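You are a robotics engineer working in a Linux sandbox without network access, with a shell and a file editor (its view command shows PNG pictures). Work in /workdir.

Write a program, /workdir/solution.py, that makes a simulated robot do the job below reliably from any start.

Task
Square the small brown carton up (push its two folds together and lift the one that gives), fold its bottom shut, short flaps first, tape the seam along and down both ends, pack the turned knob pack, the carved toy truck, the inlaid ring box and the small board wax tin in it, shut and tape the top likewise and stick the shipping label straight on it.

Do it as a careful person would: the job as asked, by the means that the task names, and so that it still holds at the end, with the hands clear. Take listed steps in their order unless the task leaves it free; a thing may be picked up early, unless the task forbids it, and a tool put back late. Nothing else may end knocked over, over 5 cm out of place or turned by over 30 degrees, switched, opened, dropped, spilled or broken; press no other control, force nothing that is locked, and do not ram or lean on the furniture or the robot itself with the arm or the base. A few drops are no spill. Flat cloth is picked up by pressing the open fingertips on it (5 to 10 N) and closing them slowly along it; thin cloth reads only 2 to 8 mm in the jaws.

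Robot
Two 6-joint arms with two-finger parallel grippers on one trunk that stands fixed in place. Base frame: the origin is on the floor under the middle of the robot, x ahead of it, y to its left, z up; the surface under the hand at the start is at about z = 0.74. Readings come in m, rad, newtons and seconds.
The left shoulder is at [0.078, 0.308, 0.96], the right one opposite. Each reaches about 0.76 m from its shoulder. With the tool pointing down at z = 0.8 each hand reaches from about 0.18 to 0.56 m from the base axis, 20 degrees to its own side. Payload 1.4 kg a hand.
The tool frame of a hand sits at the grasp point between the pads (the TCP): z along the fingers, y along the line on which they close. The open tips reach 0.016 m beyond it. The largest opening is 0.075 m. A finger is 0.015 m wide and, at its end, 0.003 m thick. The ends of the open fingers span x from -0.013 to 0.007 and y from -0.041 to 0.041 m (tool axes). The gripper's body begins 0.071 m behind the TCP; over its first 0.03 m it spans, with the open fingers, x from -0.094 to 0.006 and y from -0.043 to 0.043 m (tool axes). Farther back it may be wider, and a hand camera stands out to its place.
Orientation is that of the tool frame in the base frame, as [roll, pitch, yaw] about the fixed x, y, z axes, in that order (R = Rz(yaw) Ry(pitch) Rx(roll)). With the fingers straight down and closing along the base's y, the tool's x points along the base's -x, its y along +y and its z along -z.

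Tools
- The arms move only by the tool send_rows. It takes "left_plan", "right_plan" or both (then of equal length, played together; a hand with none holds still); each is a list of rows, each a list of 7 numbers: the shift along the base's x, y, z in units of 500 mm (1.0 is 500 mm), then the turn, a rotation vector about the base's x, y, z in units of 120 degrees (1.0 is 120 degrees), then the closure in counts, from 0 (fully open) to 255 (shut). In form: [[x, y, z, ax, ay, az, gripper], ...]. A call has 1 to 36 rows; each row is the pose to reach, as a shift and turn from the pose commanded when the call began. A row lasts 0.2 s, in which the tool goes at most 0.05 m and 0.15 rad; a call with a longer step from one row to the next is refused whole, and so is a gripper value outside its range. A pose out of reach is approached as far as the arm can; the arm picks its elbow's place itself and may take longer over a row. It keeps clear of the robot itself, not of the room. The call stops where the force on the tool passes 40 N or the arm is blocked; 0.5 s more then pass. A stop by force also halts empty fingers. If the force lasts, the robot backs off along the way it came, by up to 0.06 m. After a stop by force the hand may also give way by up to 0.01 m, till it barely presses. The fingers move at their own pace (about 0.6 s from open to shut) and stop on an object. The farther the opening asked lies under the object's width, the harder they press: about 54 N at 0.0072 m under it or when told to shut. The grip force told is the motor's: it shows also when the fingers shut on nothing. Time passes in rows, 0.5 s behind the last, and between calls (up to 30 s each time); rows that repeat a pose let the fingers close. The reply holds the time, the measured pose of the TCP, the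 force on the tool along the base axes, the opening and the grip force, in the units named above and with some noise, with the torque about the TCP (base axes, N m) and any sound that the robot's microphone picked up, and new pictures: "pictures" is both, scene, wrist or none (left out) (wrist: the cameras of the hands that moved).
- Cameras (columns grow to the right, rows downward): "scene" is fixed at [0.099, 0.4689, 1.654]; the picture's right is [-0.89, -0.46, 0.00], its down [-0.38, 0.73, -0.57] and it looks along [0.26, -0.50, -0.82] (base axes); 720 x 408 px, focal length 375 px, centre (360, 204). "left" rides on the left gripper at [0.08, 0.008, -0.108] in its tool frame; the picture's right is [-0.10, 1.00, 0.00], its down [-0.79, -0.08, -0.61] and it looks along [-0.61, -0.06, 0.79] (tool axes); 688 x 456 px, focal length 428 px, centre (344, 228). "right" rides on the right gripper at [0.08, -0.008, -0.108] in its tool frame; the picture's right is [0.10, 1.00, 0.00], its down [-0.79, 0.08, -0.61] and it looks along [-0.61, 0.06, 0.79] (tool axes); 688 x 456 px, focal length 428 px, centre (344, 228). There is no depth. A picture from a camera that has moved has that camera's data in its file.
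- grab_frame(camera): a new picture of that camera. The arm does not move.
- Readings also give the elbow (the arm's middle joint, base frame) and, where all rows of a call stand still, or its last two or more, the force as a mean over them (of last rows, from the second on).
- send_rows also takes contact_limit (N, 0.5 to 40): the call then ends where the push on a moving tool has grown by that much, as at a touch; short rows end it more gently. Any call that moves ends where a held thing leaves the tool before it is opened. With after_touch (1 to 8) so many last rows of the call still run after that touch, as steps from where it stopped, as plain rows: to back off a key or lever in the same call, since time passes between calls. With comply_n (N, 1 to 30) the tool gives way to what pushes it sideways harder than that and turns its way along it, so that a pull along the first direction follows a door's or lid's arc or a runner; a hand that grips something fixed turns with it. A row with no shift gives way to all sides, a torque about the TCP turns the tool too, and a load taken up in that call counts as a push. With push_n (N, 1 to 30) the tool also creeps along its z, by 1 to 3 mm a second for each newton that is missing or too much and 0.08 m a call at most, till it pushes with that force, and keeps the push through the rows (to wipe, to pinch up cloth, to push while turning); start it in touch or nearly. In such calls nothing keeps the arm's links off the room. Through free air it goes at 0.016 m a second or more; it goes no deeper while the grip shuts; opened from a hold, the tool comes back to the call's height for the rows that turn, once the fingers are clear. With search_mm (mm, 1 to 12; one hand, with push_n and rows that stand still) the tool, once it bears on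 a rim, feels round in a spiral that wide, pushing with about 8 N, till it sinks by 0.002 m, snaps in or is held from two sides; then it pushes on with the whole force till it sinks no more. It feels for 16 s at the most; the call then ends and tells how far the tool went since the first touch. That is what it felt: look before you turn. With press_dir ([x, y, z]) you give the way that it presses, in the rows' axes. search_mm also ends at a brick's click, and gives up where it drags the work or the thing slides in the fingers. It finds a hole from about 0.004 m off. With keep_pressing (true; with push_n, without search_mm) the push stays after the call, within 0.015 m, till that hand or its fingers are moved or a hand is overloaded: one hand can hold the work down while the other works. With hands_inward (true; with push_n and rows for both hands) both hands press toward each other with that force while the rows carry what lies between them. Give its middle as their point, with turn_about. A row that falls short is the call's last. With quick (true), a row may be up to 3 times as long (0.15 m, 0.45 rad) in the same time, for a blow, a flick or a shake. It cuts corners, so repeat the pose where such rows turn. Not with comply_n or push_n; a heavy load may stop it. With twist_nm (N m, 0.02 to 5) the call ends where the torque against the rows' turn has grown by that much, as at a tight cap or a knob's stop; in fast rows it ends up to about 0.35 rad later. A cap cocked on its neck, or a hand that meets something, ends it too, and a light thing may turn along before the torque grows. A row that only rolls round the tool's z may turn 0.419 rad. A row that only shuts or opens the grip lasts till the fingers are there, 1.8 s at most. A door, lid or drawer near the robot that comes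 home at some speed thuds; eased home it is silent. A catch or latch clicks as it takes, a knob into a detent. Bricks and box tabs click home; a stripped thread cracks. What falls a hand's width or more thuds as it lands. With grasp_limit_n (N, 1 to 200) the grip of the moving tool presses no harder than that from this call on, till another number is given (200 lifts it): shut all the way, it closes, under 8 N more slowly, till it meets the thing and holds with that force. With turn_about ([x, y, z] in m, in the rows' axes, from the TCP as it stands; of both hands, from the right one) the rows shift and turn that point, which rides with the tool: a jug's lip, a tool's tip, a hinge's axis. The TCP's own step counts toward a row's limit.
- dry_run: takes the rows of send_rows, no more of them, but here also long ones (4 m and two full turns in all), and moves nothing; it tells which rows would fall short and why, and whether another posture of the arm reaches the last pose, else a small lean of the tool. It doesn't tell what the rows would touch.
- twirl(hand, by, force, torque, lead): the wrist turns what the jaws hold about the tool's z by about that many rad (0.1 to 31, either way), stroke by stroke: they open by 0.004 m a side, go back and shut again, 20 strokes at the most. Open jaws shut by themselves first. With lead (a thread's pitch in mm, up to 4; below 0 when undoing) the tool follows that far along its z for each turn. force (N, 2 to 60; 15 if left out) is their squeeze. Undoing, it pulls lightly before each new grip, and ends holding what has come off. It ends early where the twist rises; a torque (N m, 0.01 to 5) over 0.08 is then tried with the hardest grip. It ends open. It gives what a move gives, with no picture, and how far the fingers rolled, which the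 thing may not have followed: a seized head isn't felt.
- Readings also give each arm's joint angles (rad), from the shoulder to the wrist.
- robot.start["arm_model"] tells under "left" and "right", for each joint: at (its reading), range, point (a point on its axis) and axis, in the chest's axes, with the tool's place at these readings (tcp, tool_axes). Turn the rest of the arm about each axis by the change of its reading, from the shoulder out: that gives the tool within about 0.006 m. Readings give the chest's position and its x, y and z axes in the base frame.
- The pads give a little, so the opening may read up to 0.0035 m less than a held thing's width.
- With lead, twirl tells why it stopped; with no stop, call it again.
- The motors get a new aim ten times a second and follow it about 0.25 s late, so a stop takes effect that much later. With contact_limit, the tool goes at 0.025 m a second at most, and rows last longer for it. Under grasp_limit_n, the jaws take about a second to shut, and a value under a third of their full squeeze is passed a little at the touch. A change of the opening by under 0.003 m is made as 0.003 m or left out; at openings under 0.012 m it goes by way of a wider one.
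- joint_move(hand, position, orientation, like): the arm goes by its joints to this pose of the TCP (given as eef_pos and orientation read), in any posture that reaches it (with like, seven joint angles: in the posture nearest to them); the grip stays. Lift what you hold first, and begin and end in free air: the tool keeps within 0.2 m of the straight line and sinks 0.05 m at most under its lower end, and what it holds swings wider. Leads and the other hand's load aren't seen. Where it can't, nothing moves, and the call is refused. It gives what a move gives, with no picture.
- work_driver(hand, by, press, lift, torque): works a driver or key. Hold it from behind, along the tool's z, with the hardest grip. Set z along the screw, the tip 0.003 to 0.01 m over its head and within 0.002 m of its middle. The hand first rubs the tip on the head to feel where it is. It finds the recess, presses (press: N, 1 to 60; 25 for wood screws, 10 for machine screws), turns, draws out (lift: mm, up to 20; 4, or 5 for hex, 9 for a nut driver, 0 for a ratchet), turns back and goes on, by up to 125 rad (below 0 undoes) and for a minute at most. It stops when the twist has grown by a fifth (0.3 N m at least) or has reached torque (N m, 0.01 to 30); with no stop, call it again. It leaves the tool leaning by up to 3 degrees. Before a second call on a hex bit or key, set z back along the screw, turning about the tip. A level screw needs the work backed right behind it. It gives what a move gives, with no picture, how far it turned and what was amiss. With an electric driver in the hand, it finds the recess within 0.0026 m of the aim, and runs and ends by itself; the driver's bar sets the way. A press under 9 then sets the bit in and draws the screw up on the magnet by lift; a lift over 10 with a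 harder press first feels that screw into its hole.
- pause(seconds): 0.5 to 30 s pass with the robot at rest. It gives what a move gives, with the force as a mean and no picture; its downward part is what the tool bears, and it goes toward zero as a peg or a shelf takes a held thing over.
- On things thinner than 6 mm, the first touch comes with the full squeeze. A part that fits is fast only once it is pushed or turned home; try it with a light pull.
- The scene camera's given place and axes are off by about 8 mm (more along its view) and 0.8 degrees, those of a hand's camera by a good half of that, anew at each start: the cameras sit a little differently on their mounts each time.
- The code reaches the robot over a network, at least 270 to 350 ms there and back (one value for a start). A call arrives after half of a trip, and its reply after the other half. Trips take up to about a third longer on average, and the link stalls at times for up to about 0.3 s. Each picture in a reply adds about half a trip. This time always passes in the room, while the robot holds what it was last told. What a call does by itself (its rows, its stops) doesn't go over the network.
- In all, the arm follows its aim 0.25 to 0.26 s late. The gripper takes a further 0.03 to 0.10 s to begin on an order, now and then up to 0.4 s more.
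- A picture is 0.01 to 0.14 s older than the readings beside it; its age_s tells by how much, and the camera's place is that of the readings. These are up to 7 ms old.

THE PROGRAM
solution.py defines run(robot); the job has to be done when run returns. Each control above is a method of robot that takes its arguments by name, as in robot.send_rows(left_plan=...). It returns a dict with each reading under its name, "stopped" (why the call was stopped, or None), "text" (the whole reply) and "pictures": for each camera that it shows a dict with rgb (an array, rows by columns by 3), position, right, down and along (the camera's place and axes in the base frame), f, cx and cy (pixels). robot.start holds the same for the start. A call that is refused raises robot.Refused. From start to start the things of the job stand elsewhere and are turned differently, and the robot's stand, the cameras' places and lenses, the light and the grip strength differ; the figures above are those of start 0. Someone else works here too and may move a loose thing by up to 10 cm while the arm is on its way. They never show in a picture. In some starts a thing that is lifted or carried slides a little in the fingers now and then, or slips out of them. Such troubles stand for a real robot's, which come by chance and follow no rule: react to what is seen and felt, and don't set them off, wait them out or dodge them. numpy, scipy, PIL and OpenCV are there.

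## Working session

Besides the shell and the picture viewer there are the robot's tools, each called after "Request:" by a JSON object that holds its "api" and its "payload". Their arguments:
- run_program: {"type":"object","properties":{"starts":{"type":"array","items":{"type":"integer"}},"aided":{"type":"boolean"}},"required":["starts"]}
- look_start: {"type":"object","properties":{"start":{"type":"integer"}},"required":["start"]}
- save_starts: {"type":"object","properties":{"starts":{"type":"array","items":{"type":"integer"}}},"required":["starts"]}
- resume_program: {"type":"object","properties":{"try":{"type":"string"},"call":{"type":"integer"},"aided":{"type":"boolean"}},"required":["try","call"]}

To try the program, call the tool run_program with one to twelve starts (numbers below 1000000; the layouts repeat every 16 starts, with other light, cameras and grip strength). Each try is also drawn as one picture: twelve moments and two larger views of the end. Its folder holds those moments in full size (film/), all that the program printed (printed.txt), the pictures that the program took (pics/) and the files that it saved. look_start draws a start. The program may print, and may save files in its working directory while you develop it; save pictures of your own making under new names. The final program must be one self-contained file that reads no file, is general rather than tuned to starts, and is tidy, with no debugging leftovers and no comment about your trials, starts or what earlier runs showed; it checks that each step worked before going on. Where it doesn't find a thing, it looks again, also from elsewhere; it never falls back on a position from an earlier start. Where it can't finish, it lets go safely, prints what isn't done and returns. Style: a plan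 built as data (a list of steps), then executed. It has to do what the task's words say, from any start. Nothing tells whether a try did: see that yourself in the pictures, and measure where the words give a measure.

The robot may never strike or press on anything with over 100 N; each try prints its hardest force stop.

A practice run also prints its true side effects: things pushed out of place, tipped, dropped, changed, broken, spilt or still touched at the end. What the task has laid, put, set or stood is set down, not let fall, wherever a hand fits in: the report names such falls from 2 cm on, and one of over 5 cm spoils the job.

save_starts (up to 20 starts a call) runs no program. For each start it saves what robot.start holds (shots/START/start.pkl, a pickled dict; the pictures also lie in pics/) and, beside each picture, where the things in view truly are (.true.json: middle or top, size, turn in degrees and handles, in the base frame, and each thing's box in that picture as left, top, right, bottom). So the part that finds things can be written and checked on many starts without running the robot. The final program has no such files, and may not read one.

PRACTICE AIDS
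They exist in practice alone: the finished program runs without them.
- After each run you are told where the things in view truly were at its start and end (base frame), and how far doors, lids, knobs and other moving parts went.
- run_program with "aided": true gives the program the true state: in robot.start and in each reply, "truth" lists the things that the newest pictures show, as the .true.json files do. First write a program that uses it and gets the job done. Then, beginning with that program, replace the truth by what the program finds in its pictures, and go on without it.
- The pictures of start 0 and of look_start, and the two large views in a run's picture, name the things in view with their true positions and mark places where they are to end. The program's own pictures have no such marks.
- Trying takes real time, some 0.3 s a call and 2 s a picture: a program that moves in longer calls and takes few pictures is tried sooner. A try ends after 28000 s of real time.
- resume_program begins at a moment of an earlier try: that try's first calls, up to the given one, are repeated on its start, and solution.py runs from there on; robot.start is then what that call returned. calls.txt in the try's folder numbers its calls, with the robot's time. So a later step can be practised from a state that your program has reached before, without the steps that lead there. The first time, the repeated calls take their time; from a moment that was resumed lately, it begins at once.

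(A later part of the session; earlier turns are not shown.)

```bash
cd /workdir; cat fin/a_kin.py fin/b_bot.py
```

```text
"""Squares up a flat carton, shuts and tapes its bottom, packs it, shuts and tapes its top and labels it.

The work is listed in PLAN at the end of the file. Lengths are metres in the base frame. Places on a
thing are millimetres in that thing's Frame, and angles that are written out are degrees.
"""
import copy
import itertools
import math

import cv2
import numpy as np
from numpy.linalg import norm
from scipy.optimize import least_squares
from scipy.sparse.csgraph import dijkstra
from scipy.spatial.transform import Rotation

rad, deg = math.radians, math.degrees


class Trouble(Exception):
    """A step cannot go on."""


# ---------------------------------------------------------------- geometry

def V(*a): return np.array(a, float)
def unit(v): return np.asarray(v, float) / norm(v)
def rotv(v): return cv2.Rodrigues(np.asarray(v, float))[0]
def logR(R): return Rotation.from_matrix(R).as_rotvec()
def sin(a): return math.sin(rad(a))
def cos(a): return math.cos(rad(a))
def heading(v): return deg(math.atan2(v[1], v[0]))
def wrap(a, period=360): return (a + period / 2) % period - period / 2
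def Rx(a): c, s = cos(a), sin(a); return np.array([[1, 0, 0], [0, c, -s], [0, s, c]])
def Ry(a): c, s = cos(a), sin(a); return np.array([[c, 0, s], [0, 1, 0], [-s, 0, c]])
def Rz(a): c, s = cos(a), sin(a); return np.array([[c, -s, 0], [s, c, 0], [0, 0, 1]])


TABLE = 0.74
ZERO, UP, LEVEL = V(0, 0, 0), V(0, 0, 1), np.eye(3)
DOWN = np.diag(V(-1, 1, -1))
SIGNS = np.array(list(itertools.product((-1, 1), repeat=3)), float)
BALL = np.array([unit(v) for v in itertools.product((-1, 0, 1), repeat=3) if any(v)])


class Frame:
    """A place and a turn. Called with millimetres along its axes, it gives that point in the base frame."""

    def __init__(self, origin, R): self.origin, self.R = V(*origin), R
    def __call__(self, x=0, y=0, z=0): return self.origin + self.R @ V(x, y, z) / 1000
    def along(self, x=0, y=0, z=0): return self.R @ V(x, y, z)
    def local(self, p): return (p - self.origin) @ self.R * 1000
    def box(self, middle, size, turn=LEVEL): return self(*middle), self.R @ turn, V(*size) / 2000
    def spot(self): return V(*self.origin[:2], heading(self.R[:, 0]))


def on_table(x, y, yaw=0): return Frame((x, y, TABLE), Rz(yaw))
def shifted(spot, x=0, y=0, turn=0): return V(*on_table(*spot)(x, y)[:2], spot[2] + turn)


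def corners(boxes):
    """The eight corners of each box. A box is its middle, its axes and its half sizes."""
    return np.array([c + (SIGNS * h) @ A.T for c, A, h in boxes])


def outside(X, half):
    """The signed distance of points from a box about the origin."""
    d = np.abs(X) - half
    return np.sqrt((np.maximum(d, 0) ** 2).sum(-1)) + np.minimum(d.max(-1), 0)


def distance(X, boxes):
    """How far each point stays from the nearest of the boxes."""
    if not boxes: return np.ones(len(X))
    c, A, h = map(np.array, zip(*boxes))
    return outside((X - c[:, None]) @ A, h[:, None]).min(0)


def skin(boxes, gap=0.025):
    """Points along the edges of boxes."""
    return np.vstack([np.linspace(C[i], C[j], int(norm(C[i] - C[j]) / gap) + 2) for C in corners(boxes) for i, j in EDGES])


EDGES = [(i, j) for i in range(8) for j in range(i) if bin(i ^ j).count('1') == 1]

# ---------------------------------------------------------------- the arms

HANDS = ('left', 'right')
SIDE = {'left': 1, 'right': -1}
OTHER = {'left': 'right', 'right': 'left'}
Q_LOW = V(-2.583, -1.536, 0.035, -1.536, 0.035, -2.059)
Q_HIGH = V(3.019, 2.059, 3.054, 1.536, 3.107, 2.059)
UPPER, FORE, FORE_UP, WRIST = 0.264, math.hypot(0.245, 0.06), math.atan2(0.06, 0.245), 0.074
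WRIST_TO_TCP = V(0.044, 0, 0.1663)
TIP = V(-0.002, 0, 0.016)                       # the end of the shut fingers, in the tool frame
STIFF = V(65, 65, 65, 12, 10, 10)               # N m per rad by which a joint trails its aim
DRAG = V(4.5, 10, 8.5, 7.5, 6, 7) / 1000        # rad by which friction holds a joint back
SHELF = (V(-0.1, 0, 0.8335), LEVEL, V(0.265, 0.42, 0.0115))
MAST = (V(-0.3, 0, 0.8), LEVEL, V(0.268, 0.074, 0.45))
HULL = np.array([(x, side * y, z, r) for x, y, z, r in (      # the hand as the robot sees it when it keeps clear of itself
    (-40, 0, -115, 25), (-112, 0, -128, 17), (-78, 47, -45, 13), (-8, 49, -37, 12), (-47, 71, -100, 10), (88, 0, -109, 16),
    (44, 0, -133, 9), (-49, 27, -5, 9), (3, 29, 13, 8)) for side in {1, -1 if y else 1}]) / 1000


def shoulder(hand): return V(0.06, 0.3 * SIDE[hand], 0.96)


def tool(az=0, tilt=0, roll=0):
    """The tool leaning by tilt from straight down so that it points towards az, then rolled."""
    return Rz(az) @ Ry(-tilt) @ DOWN @ Rz(roll)


def chain(hand, q):
    """The tool's place and turn, and a point on each joint's axis with that axis."""
    s, base = SIDE[hand], shoulder(hand)
    Z = Rz(-s * deg(q[0])); start = base + Z[:, 0] * 0.02
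    elbow = start + Z @ V(math.sin(q[1]), 0, math.cos(q[1])) * UPPER
    a = q[1] + q[2] - math.pi / 2
    wrist = elbow + Z @ V(math.cos(a - FORE_UP), 0, -math.sin(a - FORE_UP)) * FORE
    A = Z @ Ry(deg(a + q[3]) - 90); B = A @ Rx(s * (deg(q[4]) - 90)); R = B @ Rz(s * deg(q[5])) @ DOWN
    ball = wrist - A[:, 2] * WRIST
    return (ball + R @ WRIST_TO_TCP, R, np.array([base, start, elbow, wrist, ball, ball]),
            np.array([V(0, 0, -s), Z[:, 1], Z[:, 1], Z[:, 1], s * A[:, 0], s * B[:, 2]]))


def fk(hand, q): return chain(hand, q)[:2]


def jacobian(hand, q, pt=ZERO):
    """How the tool point pt moves with each joint."""
    p, R, points, axes = chain(hand, q)
    return np.cross(axes, p + R @ pt - points).T


def ik(hand, p, R):
    """Joint angles, and the margin in rad to the nearest limit (negative: out of reach)."""
    s = SIDE[hand]; w = p - R @ WRIST_TO_TCP - shoulder(hand)
    yaw = math.atan2(w[1], w[0]); M = Rz(-deg(yaw)) @ R @ DOWN
    swing = -math.asin(max(-1, min(1, M[1, 2]))); pitch = math.atan2(M[0, 2], M[2, 2])
    x = math.hypot(w[0], w[1]) - 0.02 + WRIST * math.sin(pitch); z = w[2] + WRIST * math.cos(pitch)
    d = math.hypot(x, z)
    bend = math.acos(max(-1, min(1, (d * d - UPPER ** 2 - FORE ** 2) / (2 * UPPER * FORE))))
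    lift = math.atan2(x, z) - math.atan2(FORE * math.sin(bend), UPPER + FORE * math.cos(bend))
    q = V(-s * yaw, lift, bend + FORE_UP, pitch - lift - bend - FORE_UP + math.pi, s * swing + math.pi / 2,
          s * math.atan2(M[1, 0], M[1, 1]))
    return q, min((q - Q_LOW).min(), (Q_HIGH - q).min(), (UPPER + FORE - d - 0.01) * 6)


def balls(hand, q):
    """The arm as balls: their middles and radii."""
    p, R, P, _ = chain(hand, q)
    arm = [P[2], 0.55 * P[2] + 0.45 * P[3], 0.22 * P[2] + 0.78 * P[3], P[3], P[4]]
    return np.vstack([arm, p + HULL[:, :3] @ R.T]), np.r_[0.04, 0.05, 0.04, 0.045, 0.036, HULL[:, 3]]


def leeway(hand, X, r):
    """How far an arm's balls stay from the robot's own body, beyond the gap that the robot keeps."""
    post = outside(X - shoulder(hand) + UP * 0.08, UP * 0.08) - 0.057
    return (np.minimum(distance(X, [SHELF, MAST]), post) - r).min() - 0.011


def apart(X, r, Y, s):
    """How far two arms' balls stay from each other, beyond the gap that the robot keeps."""
    return (norm(X[:, None] - Y, axis=2) - r[:, None] - s).min() - 0.016


def finger_points(gap, side):
    """Points on the skin of one finger, in the tool frame."""
    P = []
    for back in (0, 10, 20, 32, 44, 56, 70, 87):
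        flare = min(3 + 0.18 * min(back, 20) + 0.65 * max(back - 20, 0), 30)
        for x in np.linspace(-max(9, 8 + back * 0.98), 6, 2 + back // 20):
            P += [(x, side * (gap * 500 + y), 16 - back) for y in (0, flare)]
    return np.array(P) / 1000


PALM = np.array([(x, y, z) for z in (-71, -101) for x in np.linspace(-94, 6, 6) for y in (-43, -22, 0, 22, 43)]
                + [(-44 + 31 * cos(a), 31 * sin(a), z) for z in (-120, -145, -170) for a in range(0, 360, 45)]
                + [(x, 0, -128 + x / 8) for x in (0, 20, 40, 60)]
                + [(80 + x, y, -108 + z) for x in (-18, 18) for y in (-22, 22) for z in (-22, 8)]) / 1000
FINGER, FINGER_SIDE = np.vstack([finger_points(0, -1), finger_points(0, 1)]), np.repeat((-1, 1), len(finger_points(0, 1)))


def hand_points(gap):
    """Points on the skin of a hand, in the tool frame."""
    return np.vstack([FINGER + np.outer(FINGER_SIDE, V(0, gap / 2, 0)), PALM])


def counts(gap):
    """The closure that gives this opening, in mm."""
    return int(round(np.interp(gap, (0, 16.6, 27, 40, 45.6, 51, 61, 75), (255, 200, 160, 120, 100, 80, 50, 0))))

# ---------------------------------------------------------------- moving

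class Way:
    """A waypoint: the tool point pt at p, the tool turned to R, the fingers gap mm open, exerting the force F at pt.

    None keeps what is. With joints, the way there is straight in joint angles rather than in space.
    """

    def __init__(self, p=None, R=None, gap=None, F=ZERO, pt=TIP, joints=False):
        self.p, self.R, self.gap, self.F, self.pt, self.joints = p, R, gap, V(*F), pt, joints

    def but(self, **changes):
        other = copy.copy(self); vars(other).update(changes)
        return other

    def back(self, mm, up=0):
        """The same, drawn back along the tool and raised, without force."""
        return self.but(p=self.p + (UP * up - self.R[:, 2] * mm) / 1000, F=ZERO)

    def solve(self, hand): return ik(hand, self.p - self.R @ self.pt, self.R)


def joint_way(hand, q, gap=None): return Way(*fk(hand, q), gap, pt=ZERO, joints=True)


class Arm:
    """One arm: where it is meant to be, and the aim that puts it there in spite of soft joints and friction."""

    def __init__(self, hand, reply):
        self.hand = hand
        self.offset = np.zeros(6)       # true joint angles less the readings
        self.take(reply); self.reset(); self.release()
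        self.opening = 75 if self.gap > 70 else 0

    def take(self, reply):
        self.read = V(*reply[self.hand + '_eef_pos']), Rotation.from_euler('xyz', reply[self.hand + '_orientation']).as_matrix()
        self.q_read = ik(self.hand, *self.read)[0]
        self.gap = reply[self.hand + '_finger_gap'] * 1000

    def reset(self):
        self.sent, self.q = self.read, self.q_read + self.offset
        self.slip, self.trim, self.push = np.zeros((3, 6))

    def release(self):
        self.load = None                # where a held weight acts, in the tool frame, and that weight
        self.held = np.zeros((0, 3))    # points on a held thing, in the tool frame

    def pose(self, pt=TIP):
        p, R = fk(self.hand, self.q_read + self.offset)
        return p + R @ pt, R

    def goal(self, pt=TIP):
        p, R = fk(self.hand, self.q)
        return Way(p + R @ pt, R, pt=pt)

    def give(self, q, pt, F): return jacobian(self.hand, q, pt).T @ F / STIFF

    def exerts(self, pt=TIP):
        """The force that the hand exerts at pt, from how far the joints trail their aim."""
        q = self.q_read + self.offset
        trail = ik(self.hand, *self.sent)[0] - self.q_read - self.slip * DRAG
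        if self.load: trail -= self.give(q, self.load[0], UP * self.load[1])
        return np.linalg.lstsq(jacobian(self.hand, q, pt).T / (STIFF * DRAG)[:, None], trail / DRAG, rcond=None)[0]

    def solve(self, p, R, pt):
        q = ik(self.hand, p - R @ pt, R)[0]
        if norm(fk(self.hand, q)[0] + R @ pt - p) > 1e-4 or (q - self.offset < Q_LOW).any() or (q - self.offset > Q_HIGH).any():
            raise Trouble(f'the {self.hand} arm cannot reach {np.round(p, 3)}')
        return q

    def ends(self, way):
        now = self.goal(way.pt)
        return now.p, now.R, now.p if way.p is None else way.p, now.R if way.R is None else way.R

    def count(self, way, step, turn):
        p0, R0, p1, R1 = self.ends(way)
        joints = abs(self.solve(p1, R1, way.pt) - self.q).max()
        return math.ceil(max(norm(p1 - p0) * 1000 / step, norm(logR(R1 @ R0.T)) / turn, joints / turn, 1) - 1e-6)

    def rows(self, way, n):
        p0, R0, p1, R1 = self.ends(way); turn = logR(R1 @ R0.T)
        q0, q1 = self.q, self.solve(p1, R1, way.pt)
        push0, push1 = self.push, self.give(q1, way.pt, way.F)
        if way.gap is not None: self.opening = way.gap
        rows = []
        for k in np.arange(1, n + 1) / n:
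            q = q0 + (q1 - q0) * k if way.joints else self.solve(p0 + (p1 - p0) * k, rotv(turn * k) @ R0, way.pt)
            self.slip = np.clip(self.slip + (q - self.q) / 0.003, -1, 1)
            self.trim = self.trim * np.exp(-abs(q - self.q) / 0.015)
            self.q, self.push = q, push0 + (push1 - push0) * k
            aim = q - self.offset + self.slip * DRAG + self.push + self.trim
            if self.load: aim += self.give(q, self.load[0], UP * self.load[1])
            rows.append((*fk(self.hand, np.clip(aim, Q_LOW + 0.003, Q_HIGH - 0.003)), counts(self.opening)))
        return rows


def clearance(hand, q, points, boxes, other=None):
    """How far an arm stays from the table and the boxes; the robot's own parts count with a 15 mm bonus."""
    p, R = fk(hand, q); X, r = balls(hand, q); P = p + points @ R.T
    own = min(leeway(hand, X, r), apart(X, r, *other) if other else 1)
    return min(own + 0.015, P[:, 2].min() - TABLE, distance(P, boxes).min(), (distance(X[:5], boxes) - r[:5]).min())


class Bot:
    """Both arms, and the calls that move them."""

    def __init__(self, robot):
        self.robot, self.reply = robot, robot.start
        self.arms = {hand: Arm(hand, robot.start) for hand in HANDS}
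        self.left, self.right = self.arms.values()
        self.rng = np.random.default_rng(0)

    def call(self, name, **args):
        self.reply = getattr(self.robot, name)(**args)
        if 'left_eef_pos' in self.reply:
            for arm in self.arms.values(): arm.take(self.reply)
        return self.reply

    def move(self, ways, step=30, turn=0.12, hold=0, **options):
        """Plays each hand's waypoints together, in rows of step mm. False where the robot stopped them."""
        ways = {self.arms[h]: w if isinstance(w, list) else [w] for h, w in ways.items()}
        rows, before = {a: [] for a in ways}, {a: dict(vars(a)) for a in ways}
        try:
            for k in range(max(map(len, ways.values()))):
                now = {a: w[k] for a, w in ways.items() if k < len(w)}
                n = max(a.count(w, step, turn) for a, w in now.items())
                for a in ways: rows[a] += a.rows(now[a], n) if a in now else rows[a][-1:] * n
        except Trouble:
            for a in ways: vars(a).update(before[a])
            raise
        short = [{a: (*a.sent, 0) for a in ways}]
        for row in zip(*rows.values()):
            pairs = {a: (p0, R0, p - p0, logR(R @ R0.T), grip) for (a, (p0, R0, _)), (p, R, grip) in zip(short[-1].items(), row)}
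            n = math.ceil(max(max(norm(d) / 0.048, norm(t) / 0.145, 0.001) for _, _, d, t, _ in pairs.values()))
            short += [{a: (p + d * j / n, rotv(t * j / n) @ R, grip) for a, (p, R, d, t, grip) in pairs.items()} for j in range(1, n + 1)]
        short = short[1:] + short[-1:] * hold
        for k in range(0, len(short), 36):
            part = short[k:k + 36]
            plans = {a.hand + '_plan': [[*map(float, (p - a.sent[0]) / 0.5), *map(float, logR(R @ a.sent[1].T) / rad(120)), grip]
                                        for p, R, grip in (row[a] for row in part)] for a in ways}
            self.call('send_rows', **plans, **options)
            if self.reply['stopped'] or 'out of reach' in self.reply['text']:
                for a in self.arms.values() if self.reply['stopped'] else ways: a.reset()
                return False
            for a in ways: a.sent = part[-1][a][:2]
        return True

    def settle(self, *hands, within=1.5, tries=2):
        """Takes out what is left between goal and readings, in free air."""
        for _ in range(tries):
            off = [a for a in map(self.arms.get, hands) if norm(a.pose()[0] - a.goal().p) > within / 1000]
            if not off: return
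            for a in off:
                miss = a.q - a.q_read - a.offset
                miss *= abs(miss) > 0.002
                slip = np.where(miss == 0, a.slip, np.sign(miss))
                a.trim, a.slip = a.trim + miss * (0.5 + 0.5 * (slip * a.slip > 0.5)), slip
            self.move({a.hand: Way() for a in off}, hold=1)

    def route(self, hand, goal, gap, boxes, wanted):
        """Joint postures that lead a hand to the posture goal, clear of the boxes and of the other arm."""
        arm = self.arms[hand]; other = balls(OTHER[hand], self.arms[OTHER[hand]].q)
        points = np.vstack([hand_points(gap / 1000), hand_points(arm.gap / 1000)[:len(FINGER)], arm.held])
        ends = [(fk(hand, q), clearance(hand, q, points, boxes, other)) for q in (arm.q, goal)]

        def free(q):
            p = fk(hand, q)[0]
            need = min([wanted] + [c - 0.004 + 0.15 * norm(p - p0) for (p0, _), c in ends])
            return clearance(hand, q, points, boxes, other) > need

        def open_between(a, b): return all(map(free, np.linspace(a, b, int(abs(b - a).max() / 0.045) + 3)[1:-1]))

        if open_between(arm.q, goal): return [goal]
        nodes, blocked, passed = [arm.q, goal], set(), set()
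        for spread in (0.03, 0.08, 0.15, 0.25):
            for _ in range(40):
                (p, R), _ = ends[self.rng.integers(2)]
                k = self.rng.uniform(0.3, 1.5) * spread
                q, margin = ik(hand, p + (UP - R[:, 2] * self.rng.uniform() + self.rng.normal(size=3) * 0.5) * k,
                               rotv(self.rng.normal(size=3) * k * 2) @ R)
                for q in (q, q + (goal - arm.q) * self.rng.uniform(-0.6, 0.6) * (self.rng.random(6) < 0.5)):
                    if margin > 0.08 and (q > Q_LOW + 0.08).all() and (q < Q_HIGH - 0.08).all() and free(q): nodes.append(q)
            Q = np.array(nodes); cost = norm((Q[:, None] - Q) * V(1, 1, 1, 0.6, 0.6, 0.4), axis=2) + 0.1
            for _ in range(120):
                for i, j in blocked: cost[i, j] = cost[j, i] = 0
                length, came = dijkstra(cost, indices=1, return_predecessors=True)
                if np.isinf(length[0]): break
                path = [0]
                while path[-1] != 1: path.append(came[path[-1]])
                for edge in zip(path, path[1:]):
                    if edge not in passed and not open_between(*Q[list(edge)]): blocked.add(edge); break
                    passed.add(edge)
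                else:
                    return list(Q[path[1:]])
        raise Trouble(f'the {hand} hand finds no free way')

    def travel(self, hand, way, boxes, turn=0.13):
        """Takes a hand through free air to a waypoint."""
        arm = self.arms[hand]; gap = arm.opening if way.gap is None else way.gap
        for wanted in (0.025, 0.045, 0.06):
            path = self.route(hand, arm.solve(way.p, way.R, way.pt), gap, boxes, wanted)
            if self.move({hand: [joint_way(hand, q, gap) for q in path]}, step=45, turn=turn, hold=1): return
            if self.reply['stopped']: break
        raise Trouble(f'the {hand} hand was stopped on its way')
```

```bash
cd /workdir; cat fin/c_things.py fin/f_holds.py
```

```text
# ---------------------------------------------------------------- the things

BOARD, FLAP = 3.5, 75.5                 # the card's thickness and a flap's length, mm
LENGTH, WIDTH, HEIGHT = 220, 150, 101   # the carton inside, mm
GOODS = {'knob pack': (80, 48, 36), 'toy truck': (92, 44, 38), 'ring box': (52, 52, 38), 'wax tin': (56, 56, 30)}
LABEL, LABEL_HEIGHT, LEAFLET_LEAN = (76, 114, 0.2), 75, 35
ROLL, ROLLER = V(40, 8, 29), V(151, -52, 29)    # the tape roll's and the roller's middles in the gun's frame
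GUN_GRIP = Frame((-0.055, -0.018, 0.025), tool(180, -12))       # the tool's place on the gun while it tapes


def panels(frame, skew, upper, lower):
    """The carton's twelve panels as boxes, about the middle of its walls: x along the seam, z along the tube.

    Walls and flaps go round from the long wall at -y; a flap is 0 degrees open and 90 shut.
    """
    slant = V(cos(skew), sin(skew), 0) * WIDTH / 2; long = V(LENGTH / 2, 0, 0)
    folds = [-long - slant, long - slant, long + slant, -long + slant]; boxes = []
    for k in range(4):
        a, b = folds[k], folds[(k + 1) % 4]
        width = norm(b - a); u = (b - a) / width; inward = V(-u[1], u[0], 0)
        half = HEIGHT / 2 - BOARD * (k % 2)
        boxes.append(frame.box((a + b - inward * BOARD) / 2, (width, BOARD, 2 * half), np.c_[u, inward, UP]))
        for end, angle in ((1, upper[k]), (-1, lower[k])):
            out, under = UP * end * cos(angle) + inward * sin(angle), inward * cos(angle) - UP * end * sin(angle)
            boxes.append(frame.box((a + b + out * FLAP - under * BOARD) / 2 + UP * end * half,
                                   (width - 2 * BOARD, BOARD, FLAP), np.c_[u, under, out]))
    return boxes


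def backed(panel, mm):
    """A panel's box made thicker by mm on its inner face, or on its outer face where mm is negative."""
    middle, axes, half = panel
    return middle + axes[:, 1] * mm / 2000, axes, half + V(0, abs(mm) / 2000, 0)


class Carton:
    """The carton's state. Its frame lies on the table: under the lower long wall's middle while the carton
    lies (the upper end then points along -y), and under the carton's middle while it stands."""

    def __init__(self, spot, lying=True, skew=2, upper=(0, 0, 0, 0), lower=(0, 0, 0, 0)):
        self.spot, self.lying, self.skew, self.upper, self.lower = V(*spot), lying, skew, V(*upper), V(*lower)

    def but(self, **changes): return Carton(**{**vars(self), **changes})

    @property
    def frame(self): return on_table(*self.spot)

    @property
    def rim(self):
        """The height of the long flaps' upper hinges while it stands, mm."""
        return HEIGHT + (BOARD if self.lower.min() > 45 else FLAP)

    @property
    def middle(self):
        at = self.frame
        if self.lying: return Frame(at(WIDTH / 2 * cos(self.skew), 0, BOARD + WIDTH / 2 * sin(self.skew)), at.R @ Rx(90))
        return Frame(at(0, 0, self.rim - HEIGHT / 2), at.R)

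    def boxes(self): return panels(self.middle, self.skew, self.upper, self.lower)


def block(size, middle): return V(*middle) + SIGNS * size / 2
def disc(r, z, x=0, y=0): return np.array([(x + r * cos(a), y + r * sin(a), z) for a in range(0, 360, 15)])
def gun_boxes(at): return [at.box(ROLL, (100, 100, 58)), at.box((-85, -18, 27), (140, 30, 34)), at.box((125, -35, 29), (80, 60, 58))]


GUN_SKIN = np.vstack([disc(r, z, *c[:2])[::k] for r, c, k in ((55, ROLL, 2), (12, ROLLER, 4)) for z in (0, 58)] + [block((140, 24, 34), (-85, -18, 27))])


def shape(name, spot):
    """A thing's boxes where it stands at spot (x, y and yaw)."""
    at = on_table(*spot)
    if name == 'gun': return gun_boxes(at)
    if name == 'feeder': return [at.box((0, 26, 37.5), (120, 118, 75)), at.box((0, 0, LABEL_HEIGHT), LABEL)]
    if name == 'leaflet': return [at.box((110, 0, 124), (30, 520, 330), Ry(LEAFLET_LEAN))]
    return [at.box((0, 0, GOODS[name][2] / 2), GOODS[name])]


# ---------------------------------------------------------------- how the hands stand to the work

def lack(have, want, unit_of_lack):
    """By how much values fall short of what is wanted, as one number."""
    return norm(np.maximum(want - np.asarray(have), 0)) / unit_of_lack


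def between(a, b, share): return a + (b - a) * share


class Room:
    """What a piece of work has to keep clear of: boxes, and the table's near edge."""

    def __init__(self, boxes, near): self.boxes, self.near = boxes, near
    def keeps(self, points, mm): return lack(distance(points, self.boxes), mm / 1000, 0.006)
    def bears(self, points, mm): return lack(np.asarray(points)[..., 0], self.near + mm / 1000, 0.005)

    def strain(self, ways, work=(), mm=7):
        """What stands against the hands being at these waypoints, with the boxes of the work about them."""
        strain, arms = [], []
        for hand, way in ways.items():
            q, margin = way.solve(hand)
            give = jacobian(hand, q, way.pt).T @ way.F / STIFF
            X, r = balls(hand, q); arms.append((balls(hand, q + give)[0], X, r))
            points = hand_points(way.gap / 1000)
            P = way.p + (points[points[:, 2] < -0.01] - way.pt) @ way.R.T
            strain += [lack(np.r_[margin, q + give - Q_LOW, Q_HIGH - q - give], 0.16, 0.05), lack(-abs(give), -0.14, 0.02),
                       lack(leeway(hand, X, r), 0.014, 0.005), lack(X[3:5, 0], 0.1, 0.015), lack(P[:, 2], TABLE + 0.008, 0.004),
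                       self.keeps(P, 15), lack(distance(P, work), mm / 1000, 0.004),
                       lack(distance(X[:5], [*self.boxes, *work]) - r[:5], 0.015, 0.005)]
        return strain + [lack([apart(a[k], a[2], b[k], b[2]) for k in (0, 1)], 0.012, 0.005) for a, b in itertools.combinations(arms, 2)]


class Sweep(Room):
    """Gathers the points near the table that a piece of work passes through."""

    def __init__(self, *holds):
        super().__init__([], 0)
        self.points = np.zeros((0, 3))
        for hold in holds: hold.strains(self)

    def keeps(self, points, mm):
        self.points = np.vstack([self.points, points[points[:, 2] < TABLE + 0.09]])
        return 0


class Hold:
    """The hands' waypoints for one piece of work. CHOICES is what is free in them: a likely value and a spread each."""
    CHOICES = {}

    def __init__(self, x, **given):
        vars(self).update(zip(self.CHOICES, x), choices=x, **given)

    @classmethod
    def suited(cls, room, start=(), **given):
        """The choices that strain the arms least; .left_over tells what strain remains."""
        likely, spread = np.array(list(cls.CHOICES.values()), float).T
        first = (np.r_[start, likely[len(start):]] - likely) / spread + 0.3
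        fit = least_squares(lambda u: np.r_[cls(likely + u * spread, **given).strains(room), 0.5 * u], first, max_nfev=25, ftol=0.005)
        hold = cls(likely + fit.x * spread, **given)
        hold.left_over = fit.fun[:-len(likely)].max()
        return hold


class Dragging(Hold):
    """Both fingertips press on the flat carton and slide it towards the spot goal, 40 degrees at a time."""
    CHOICES = dict(way_x=(0, 0.04), way_y=(0, 0.04), way_yaw=(0, 12), left_x=(-30, 40), left_y=(20, 40), left_tilt=(18, 6), left_roll=(0, 30),
                   right_x=(140, 40), right_y=(-20, 40), right_tilt=(8, 8), right_roll=(0, 30))

    @property
    def part(self): return 1 / math.ceil(abs(self.goal[2] - self.carton.spot[2]) / 40 + 0.01)

    def spot(self, share):
        bulge = V(self.way_x, self.way_y, self.way_yaw) * 4 * share * (1 - share)
        return shifted(between(shifted(self.carton.spot, 75), shifted(self.goal, 75), share) + bulge, -75)

    def press(self, hand, share, up=0, force=ZERO):
        x, y, tilt, roll = (getattr(self, f'{hand}_{part}') for part in ('x', 'y', 'tilt', 'roll'))
        p = on_table(*self.spot(share))(x, y, 2 * BOARD + up)
        return Way(p, tool(heading(p - shoulder(hand)), tilt, roll), 0, force)

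    def strains(self, room):
        tips = V((self.left_x, self.left_y), (self.right_x, self.right_y))
        strain = [lack(-outside(tips - V(75, 0), V(185, 122)), 25, 5), lack(norm(tips[0] - tips[1]), 150, 15), lack((-self.left_tilt, -self.right_tilt), -28, 2)]
        for share in np.linspace(0, 1, 7)[1:]:
            carton = self.carton.but(spot=self.spot(share))
            strain += [room.keeps(skin(carton.boxes(), 0.04), 15), room.bears(carton.frame(75), 60)]
        for share, up in ((0, 30), (0, 0), (self.part / 2, 0), (self.part, 0), (self.part, 30)):
            ways = {hand: self.press(hand, share, up, V(0, 0, -7)) for hand in HANDS}
            strain += room.strain(ways) + [room.bears([way.p for way in ways.values()], 25)]
        return strain


class Squaring(Hold):
    """The left fingertip pins the lower layer of the flat carton; the right one lifts the far fold and pushes it over."""
    CHOICES = dict(pin_x=(-25, 18), az=(75, 10), tilt=(35, 3), fold_az=(180, 12), fold_tilt=(29, 3))
    FOLD_Y, OVER = -45, 137

    def pin(self, y, z, push=0):
        at = self.carton.frame
        return Way(at(self.pin_x, y, z), at.R @ tool(self.az, self.tilt, self.az + 3), 0, at.along(0, max(push - 5, 0) / 4, -push))

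    def fold(self, angle, push=0, out=0):
        at = self.carton.frame; R = at.R @ Ry(-angle)
        r, under = np.interp(angle, (0, 90), (148, 137)) + out, np.interp(angle, (0, 6, 60), (1.5, 7.4, 4))
        force = at.along(-max(sin(angle), angle < 90), 0, cos(angle) * (0.5 if angle < 90 else 1)) * push
        return Way(at(110, self.FOLD_Y, BOARD) + R @ V(r, 0, -under) / 1000, at.R @ tool(self.fold_az, self.fold_tilt, self.fold_az - 90), 0, force)

    def strains(self, room):
        at, pin = self.carton.frame, self.pin(-124, 3, 10)
        strain = [room.bears([at(self.pin_x, -135), at(275, self.FOLD_Y)], 15), room.bears(at(0, 0), 60)]
        for angle in (2, 90, 120, self.OVER):
            boxes = self.carton.but(skew=angle).boxes()
            strain += room.strain({'left': pin, 'right': self.fold(angle, 3)}, boxes, 2) + [room.keeps(skin(boxes, 0.04), 15)]
        return strain


class Raising(Hold):
    """The left hand pinches the lying carton's upper long flap, lifts the carton by it and stands it up at the spot goal."""
    CHOICES = dict(x=(0, 25), az=(45, 8), dip=(16, 4), roll=(90, 5), yaw_share=(0.3, 0.3), way_x=(0, 0.04), way_y=(0, 0.04))

    def state(self, angle):
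        """The frame of the carton's middle when it has been turned up by angle."""
        k, height = angle / 90, self.carton.but(lying=False).rim - HEIGHT / 2
        x, y = between(self.carton.middle.origin[:2], self.goal[:2], k) + V(self.way_x, self.way_y) * 4 * k * (1 - k)
        yaw = between(self.carton.spot[2], self.goal[2], k + (self.yaw_share - 0.5) * 4 * k * (1 - k))
        z = height * sin(angle) + (WIDTH / 2 + BOARD) * cos(angle) + np.interp(angle, (0, 20, 80, 90), (0, 14, 20, 0))
        return Frame(on_table(x, y)(0, 0, z), Rz(yaw) @ Rx(90 - angle))

    def pinch(self, angle, gap=0):
        middle, bent = self.state(angle), np.interp(angle, (0, 30, 80, 90), (self.dip, 2, 4, 0))
        flap = -bent if angle else self.carton.upper[2]
        hinge = V(self.x + WIDTH / 2 * cos(self.carton.skew), WIDTH / 2 * sin(self.carton.skew) + BOARD / 2, HEIGHT / 2)
        return Way(middle(*hinge + 63 * V(0, -sin(flap), cos(flap))), middle.R @ Rx(-90 - bent) @ tool(self.az, 90, self.roll), gap, pt=ZERO)

    def strains(self, room):
        strain = []
        for angle in (0, 30, 60, 90):
            middle = self.state(angle); boxes = panels(middle, self.carton.skew, self.carton.upper, self.carton.lower)
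            strain += room.strain({'left': self.pinch(angle)}, boxes[:7] + boxes[8:], 3)
            strain += [room.keeps(skin(boxes, 0.04), 20), room.bears(middle.origin, 60)]
        return strain + room.strain({'left': self.pinch(0, 40).back(60)}) + room.strain({'left': self.pinch(90, 40).back(45)})


class Folding(Hold):
    """Both hands push a pair of facing flaps in, so that their pushes on the light carton cancel.

    CREASE is the greatest torque that such a flap takes, in N mm, and DEEP the angle that it is pushed to.
    """

    def hinge(self, hand):
        """The frame of a hand's flap: x along the hinge, y into the carton, z up."""
        at, k = self.carton.frame, self.FLAPS[hand]
        R, reach = at.R @ Rz(90 * k), LENGTH / 2 if k % 2 else WIDTH / 2
        return Frame(at.origin + R @ V(self.shift * (1 if k < 2 else -1), -reach - BOARD / 2, self.carton.rim - BOARD * (k % 2)) / 1000, R)

    def reach(self, angle): return np.interp(angle, (30, min(self.DEEP, 130)), (60, self.r))

    def push(self, hand, angle, effort=0, out=0, shear=0, lift=0):
        """The fingertip on a flap at this angle. An effort of 1 is the force that the crease usually takes."""
        hinge, along, normal = self.hinge(hand), V(0, sin(angle), cos(angle)), V(0, -cos(angle), sin(angle))
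        inward, aside, yaw, back = (getattr(self, f'{hand}_{part}', 0) for part in ('inward', 'aside', 'yaw', 'back'))
        R = hinge.R @ Rx(inward - np.interp(angle, (85, 130), (0, back))) @ Ry(aside) @ Rz(yaw) @ DOWN
        force = effort * self.CREASE * np.interp(angle, (0, 10, 24, 45, 80, 110), (0.2, 0.55, 1, 1, 0.65, 0.45)) / self.reach(angle)
        return Way(hinge(*along * (self.reach(angle) + lift) + normal * (3.5 + out)), R, 0, hinge.along(*-force * normal - V(shear, 0, 0)))

    def felt(self, hand, arm):
        """How far a hand has folded its flap, with what effort, and by how much its tip has sunk towards the hinge."""
        _, y, z = self.hinge(hand).local(arm.pose()[0])
        angle = heading((z, y)) + 4; usual = self.push(hand, angle, 1).F
        return angle, arm.exerts() @ usual / (usual @ usual), self.reach(angle) - math.hypot(y, z)

    def folded(self, angle):
        return self.carton.but(upper=[angle if k in self.FLAPS.values() else a for k, a in enumerate(self.carton.upper)])

    def strains(self, room):
        boxes = self.carton.boxes()
        strain = [room.bears(corners(boxes[::3]).mean(1), 10), room.keeps(skin(boxes[::3], 0.04), 20)]
        for angle, effort, out in ((0, 0, 20), (52, 1.2, 0), (82, 1.2, 0), (self.DEEP, 1, 0))[:3 + (self.DEEP > 90)]:
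            ways = {hand: self.push(hand, angle, effort, out) for hand in HANDS}
            flaps = enumerate(self.folded(angle).boxes()[1::3])
            work = [backed(flap, 25) if k in self.FLAPS.values() else backed(backed(flap, -90), 4) for k, flap in flaps if k in self.FLAPS.values() or k % 2 == 0]
            strain += room.strain(ways, work, 3)
        return strain


class ShortFolding(Folding):
    CHOICES = dict(shift=(4, 15), r=(40, 4), left_inward=(18, 10), left_aside=(-3, 10), left_yaw=(-35, 40), left_back=(17, 8),
                   right_inward=(0, 10), right_aside=(-10, 10), right_yaw=(-100, 40), right_back=(14, 8))
    FLAPS, CREASE, DEEP, SHEARS = {'left': 3, 'right': 1}, 320, 145, (1.5, 2.8, 0, -1.5, 4)


class LongFolding(Folding):
    CHOICES = dict(shift=(0, 12), r=(52, 3), left_inward=(35, 8), left_aside=(15, 12), left_yaw=(-80, 40),
                   right_inward=(38, 8), right_aside=(0, 12), right_yaw=(-45, 40))
    FLAPS, CREASE, DEEP, SHEARS = {'left': 2, 'right': 0}, 470, 84, (0,)


class Taping(Hold):
    """The right hand rolls the gun up the carton's +x wall, along the seam and down the other wall. The left hand
    first keeps the long flaps shut, and then steadies the carton from beside the tape."""
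    CHOICES = dict(rise=(80, 4), fall=(47, 2), shut_x=(-55, 12), shut_tilt=(24, 5), steady_x=(-10, 25), steady_y=(50, 5),
                   steady_az=(-40, 25), steady_tilt=(25, 5), steady_roll=(-40, 40), off_az=(230, 25), off_up=(20, 25))
    LOW, END, PAUSE = 80, LENGTH / 2 + BOARD + 10, 45       # the roller: how far down the walls, x at the walls, x while the left hand shifts

    def roller(self, x, down, force=ZERO, y=0):
        """The roller at x, down mm below where it rolls on the top. The gun leans up from the seam less and less."""
        at, lean = self.carton.frame, np.interp(x, (-95, 95), (self.fall, self.rise))
        return Way(at(x, y, self.carton.rim + BOARD + 10 - down), at.R @ Ry(lean) @ Rx(90) @ GUN_GRIP.R, 0, at.R @ force,
                   GUN_GRIP.local(ROLLER / 1000) / 1000)

    def torn_off(self, mm):
        """The roller drawn mm away from the end of the tape."""
        x, y, z = Rz(self.off_az) @ Ry(-self.off_up) @ V(mm, 0, 0)
        return self.roller(x - self.END - 10, self.LOW - z, y=y)

    def shut(self, up, gap, force=ZERO):
        at = self.carton.frame
        return Way(at(self.shut_x, 0, self.carton.rim + BOARD + up), at.R @ tool(0, self.shut_tilt), gap, at.R @ force)

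    def steady(self, up, force=ZERO):
        at = self.carton.frame
        return Way(at(self.steady_x, self.steady_y, self.carton.rim + BOARD + up),
                   at.R @ tool(self.steady_az, self.steady_tilt, self.steady_roll), 0, at.R @ force)

    def gun(self, way):
        R = way.R @ GUN_GRIP.R.T
        return Frame(way.p - R @ ROLLER / 1000, R)

    def strains(self, room):
        shut, steady, push = self.shut(0, 40, V(3, 0, -16)), self.steady(0, V(-3, 0, -16)), V(5.5, 0, 0)
        strain, walls = room.strain({'left': self.shut(60, 75)}), self.carton.but(upper=[90] * 4).boxes()[::3]
        midway = self.roller(self.PAUSE, 0, -5 * UP)
        for left, right in ((shut, self.roller(self.END + 20, self.LOW)), (shut, self.roller(self.END, 0, -push)), (self.shut(25, 40), midway),
                            (self.steady(30), midway), (steady, self.roller(-30, 0, -6 * UP)), (steady, self.roller(-self.END, 0, push)),
                            (steady, self.roller(-self.END, self.LOW, push)), (steady, self.torn_off(105))):
            gun = self.gun(right); points = gun.origin + GUN_SKIN @ gun.R.T / 1000
            strain += room.strain({'left': left, 'right': right}) + [room.keeps(points, 15), lack(distance(points, [SHELF]), 0.02, 0.005)]
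            strain.append(lack(distance(left.p + (hand_points(left.gap / 1000) - TIP) @ left.R.T, gun_boxes(gun)), 0.012, 0.004))
        return strain + [lack(distance(points, walls), 0.008, 0.004), lack(points[:, 2], TABLE + 0.01, 0.004)]


class Tipping(Hold):
    """Both hands squeeze the closed end of the carton between their open fingers and lay it down at the spot goal."""
    CHOICES = dict(lean=(45, 3), first=(50, 5), last=(-15, 5), way_x=(0, 0.04), way_y=(0, 0.04), way_yaw=(0, 15))

    def squeeze(self, hand, angle, force=0, out=0):
        s, k = SIDE[hand], angle / 90
        spot = self.carton.spot + V(self.way_x, self.way_y, self.way_yaw) * k
        at = on_table(*shifted(spot, 0, -48))
        R = at.R @ Rx(between(self.first, self.last, k)) @ tool(90 - 90 * s, self.lean, -90 * s)
        z = 126 * sin(angle) + 120 * cos(angle) + 12 * sin(2 * angle)
        finger = TIP - V(0, 0.0375, 0) * np.sign(R[:, 1] @ at.along(s))
        return Way(at(-s * (113.5 + out), 0, z), R, 75, at.along(s * force), finger)

    def strains(self, room):
        walls = self.carton.boxes()[::3]
        return [room.bears(corners(walls).mean(1), 10), room.keeps(skin(walls, 0.04), 20)] + [s for angle, out in ((0, 25), (0, 0), (45, 0), (90, 0), (90, 25))
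                for s in room.strain({hand: self.squeeze(hand, angle, 7 * (out == 0), out) for hand in HANDS})]


class Arrangement(Hold):
    """Where the carton lies to be squared, where it stands to be shut and taped, and where it is laid down."""
    PARTS = (Squaring, Raising, ShortFolding, LongFolding, Taping, ShortFolding, LongFolding, Taping, Tipping, Raising)
    CHOICES = dict(flat_x=(0.44, 0.04), flat_y=(-0.1, 0.04), flat_yaw=(-85, 12), x=(0.42, 0.04), y=(-0.12, 0.04), yaw=(-35, 12),
                   tip_x=(0.42, 0.04), tip_y=(-0.1, 0.04), tip_yaw=(-80, 12),
                   **{f'{k} {name}': choice for k, part in enumerate(PARTS) for name, choice in part.CHOICES.items()})

    def __init__(self, x, **given):
        super().__init__(x, **given)
        self.flat, self.standing = V(self.flat_x, self.flat_y, self.flat_yaw), V(self.x, self.y, self.yaw)
        self.tipping = V(self.tip_x, self.tip_y, self.tip_yaw)

    def holds(self):
        shut, ends = V(90, 90, 90, 90), V(0, 85, 0, 85)
        inverted, upright = Carton(self.standing, False, 90), Carton(self.standing, False, 90, lower=shut)
        cartons = (Carton(self.flat), Carton(self.flat, skew=87), inverted, inverted.but(upper=ends), inverted, upright,
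                   upright.but(upper=ends), upright, inverted.but(spot=self.tipping, upper=shut),
                   Carton(shifted(self.tipping, 0, -10), skew=90, lower=shut))
        for k, (part, carton) in enumerate(zip(self.PARTS, cartons)):
            x = [getattr(self, f'{k} {name}') for name in part.CHOICES]
            yield (k, *x, *carton.spot, *self.standing * (part is Raising)), part(x, carton=carton, goal=self.standing)

    def strains(self, room):
        for key, hold in self.holds():
            if key not in self.known: self.known[key] = hold.strains(room)
        return [s for key, _ in self.holds() for s in self.known[key]]
```

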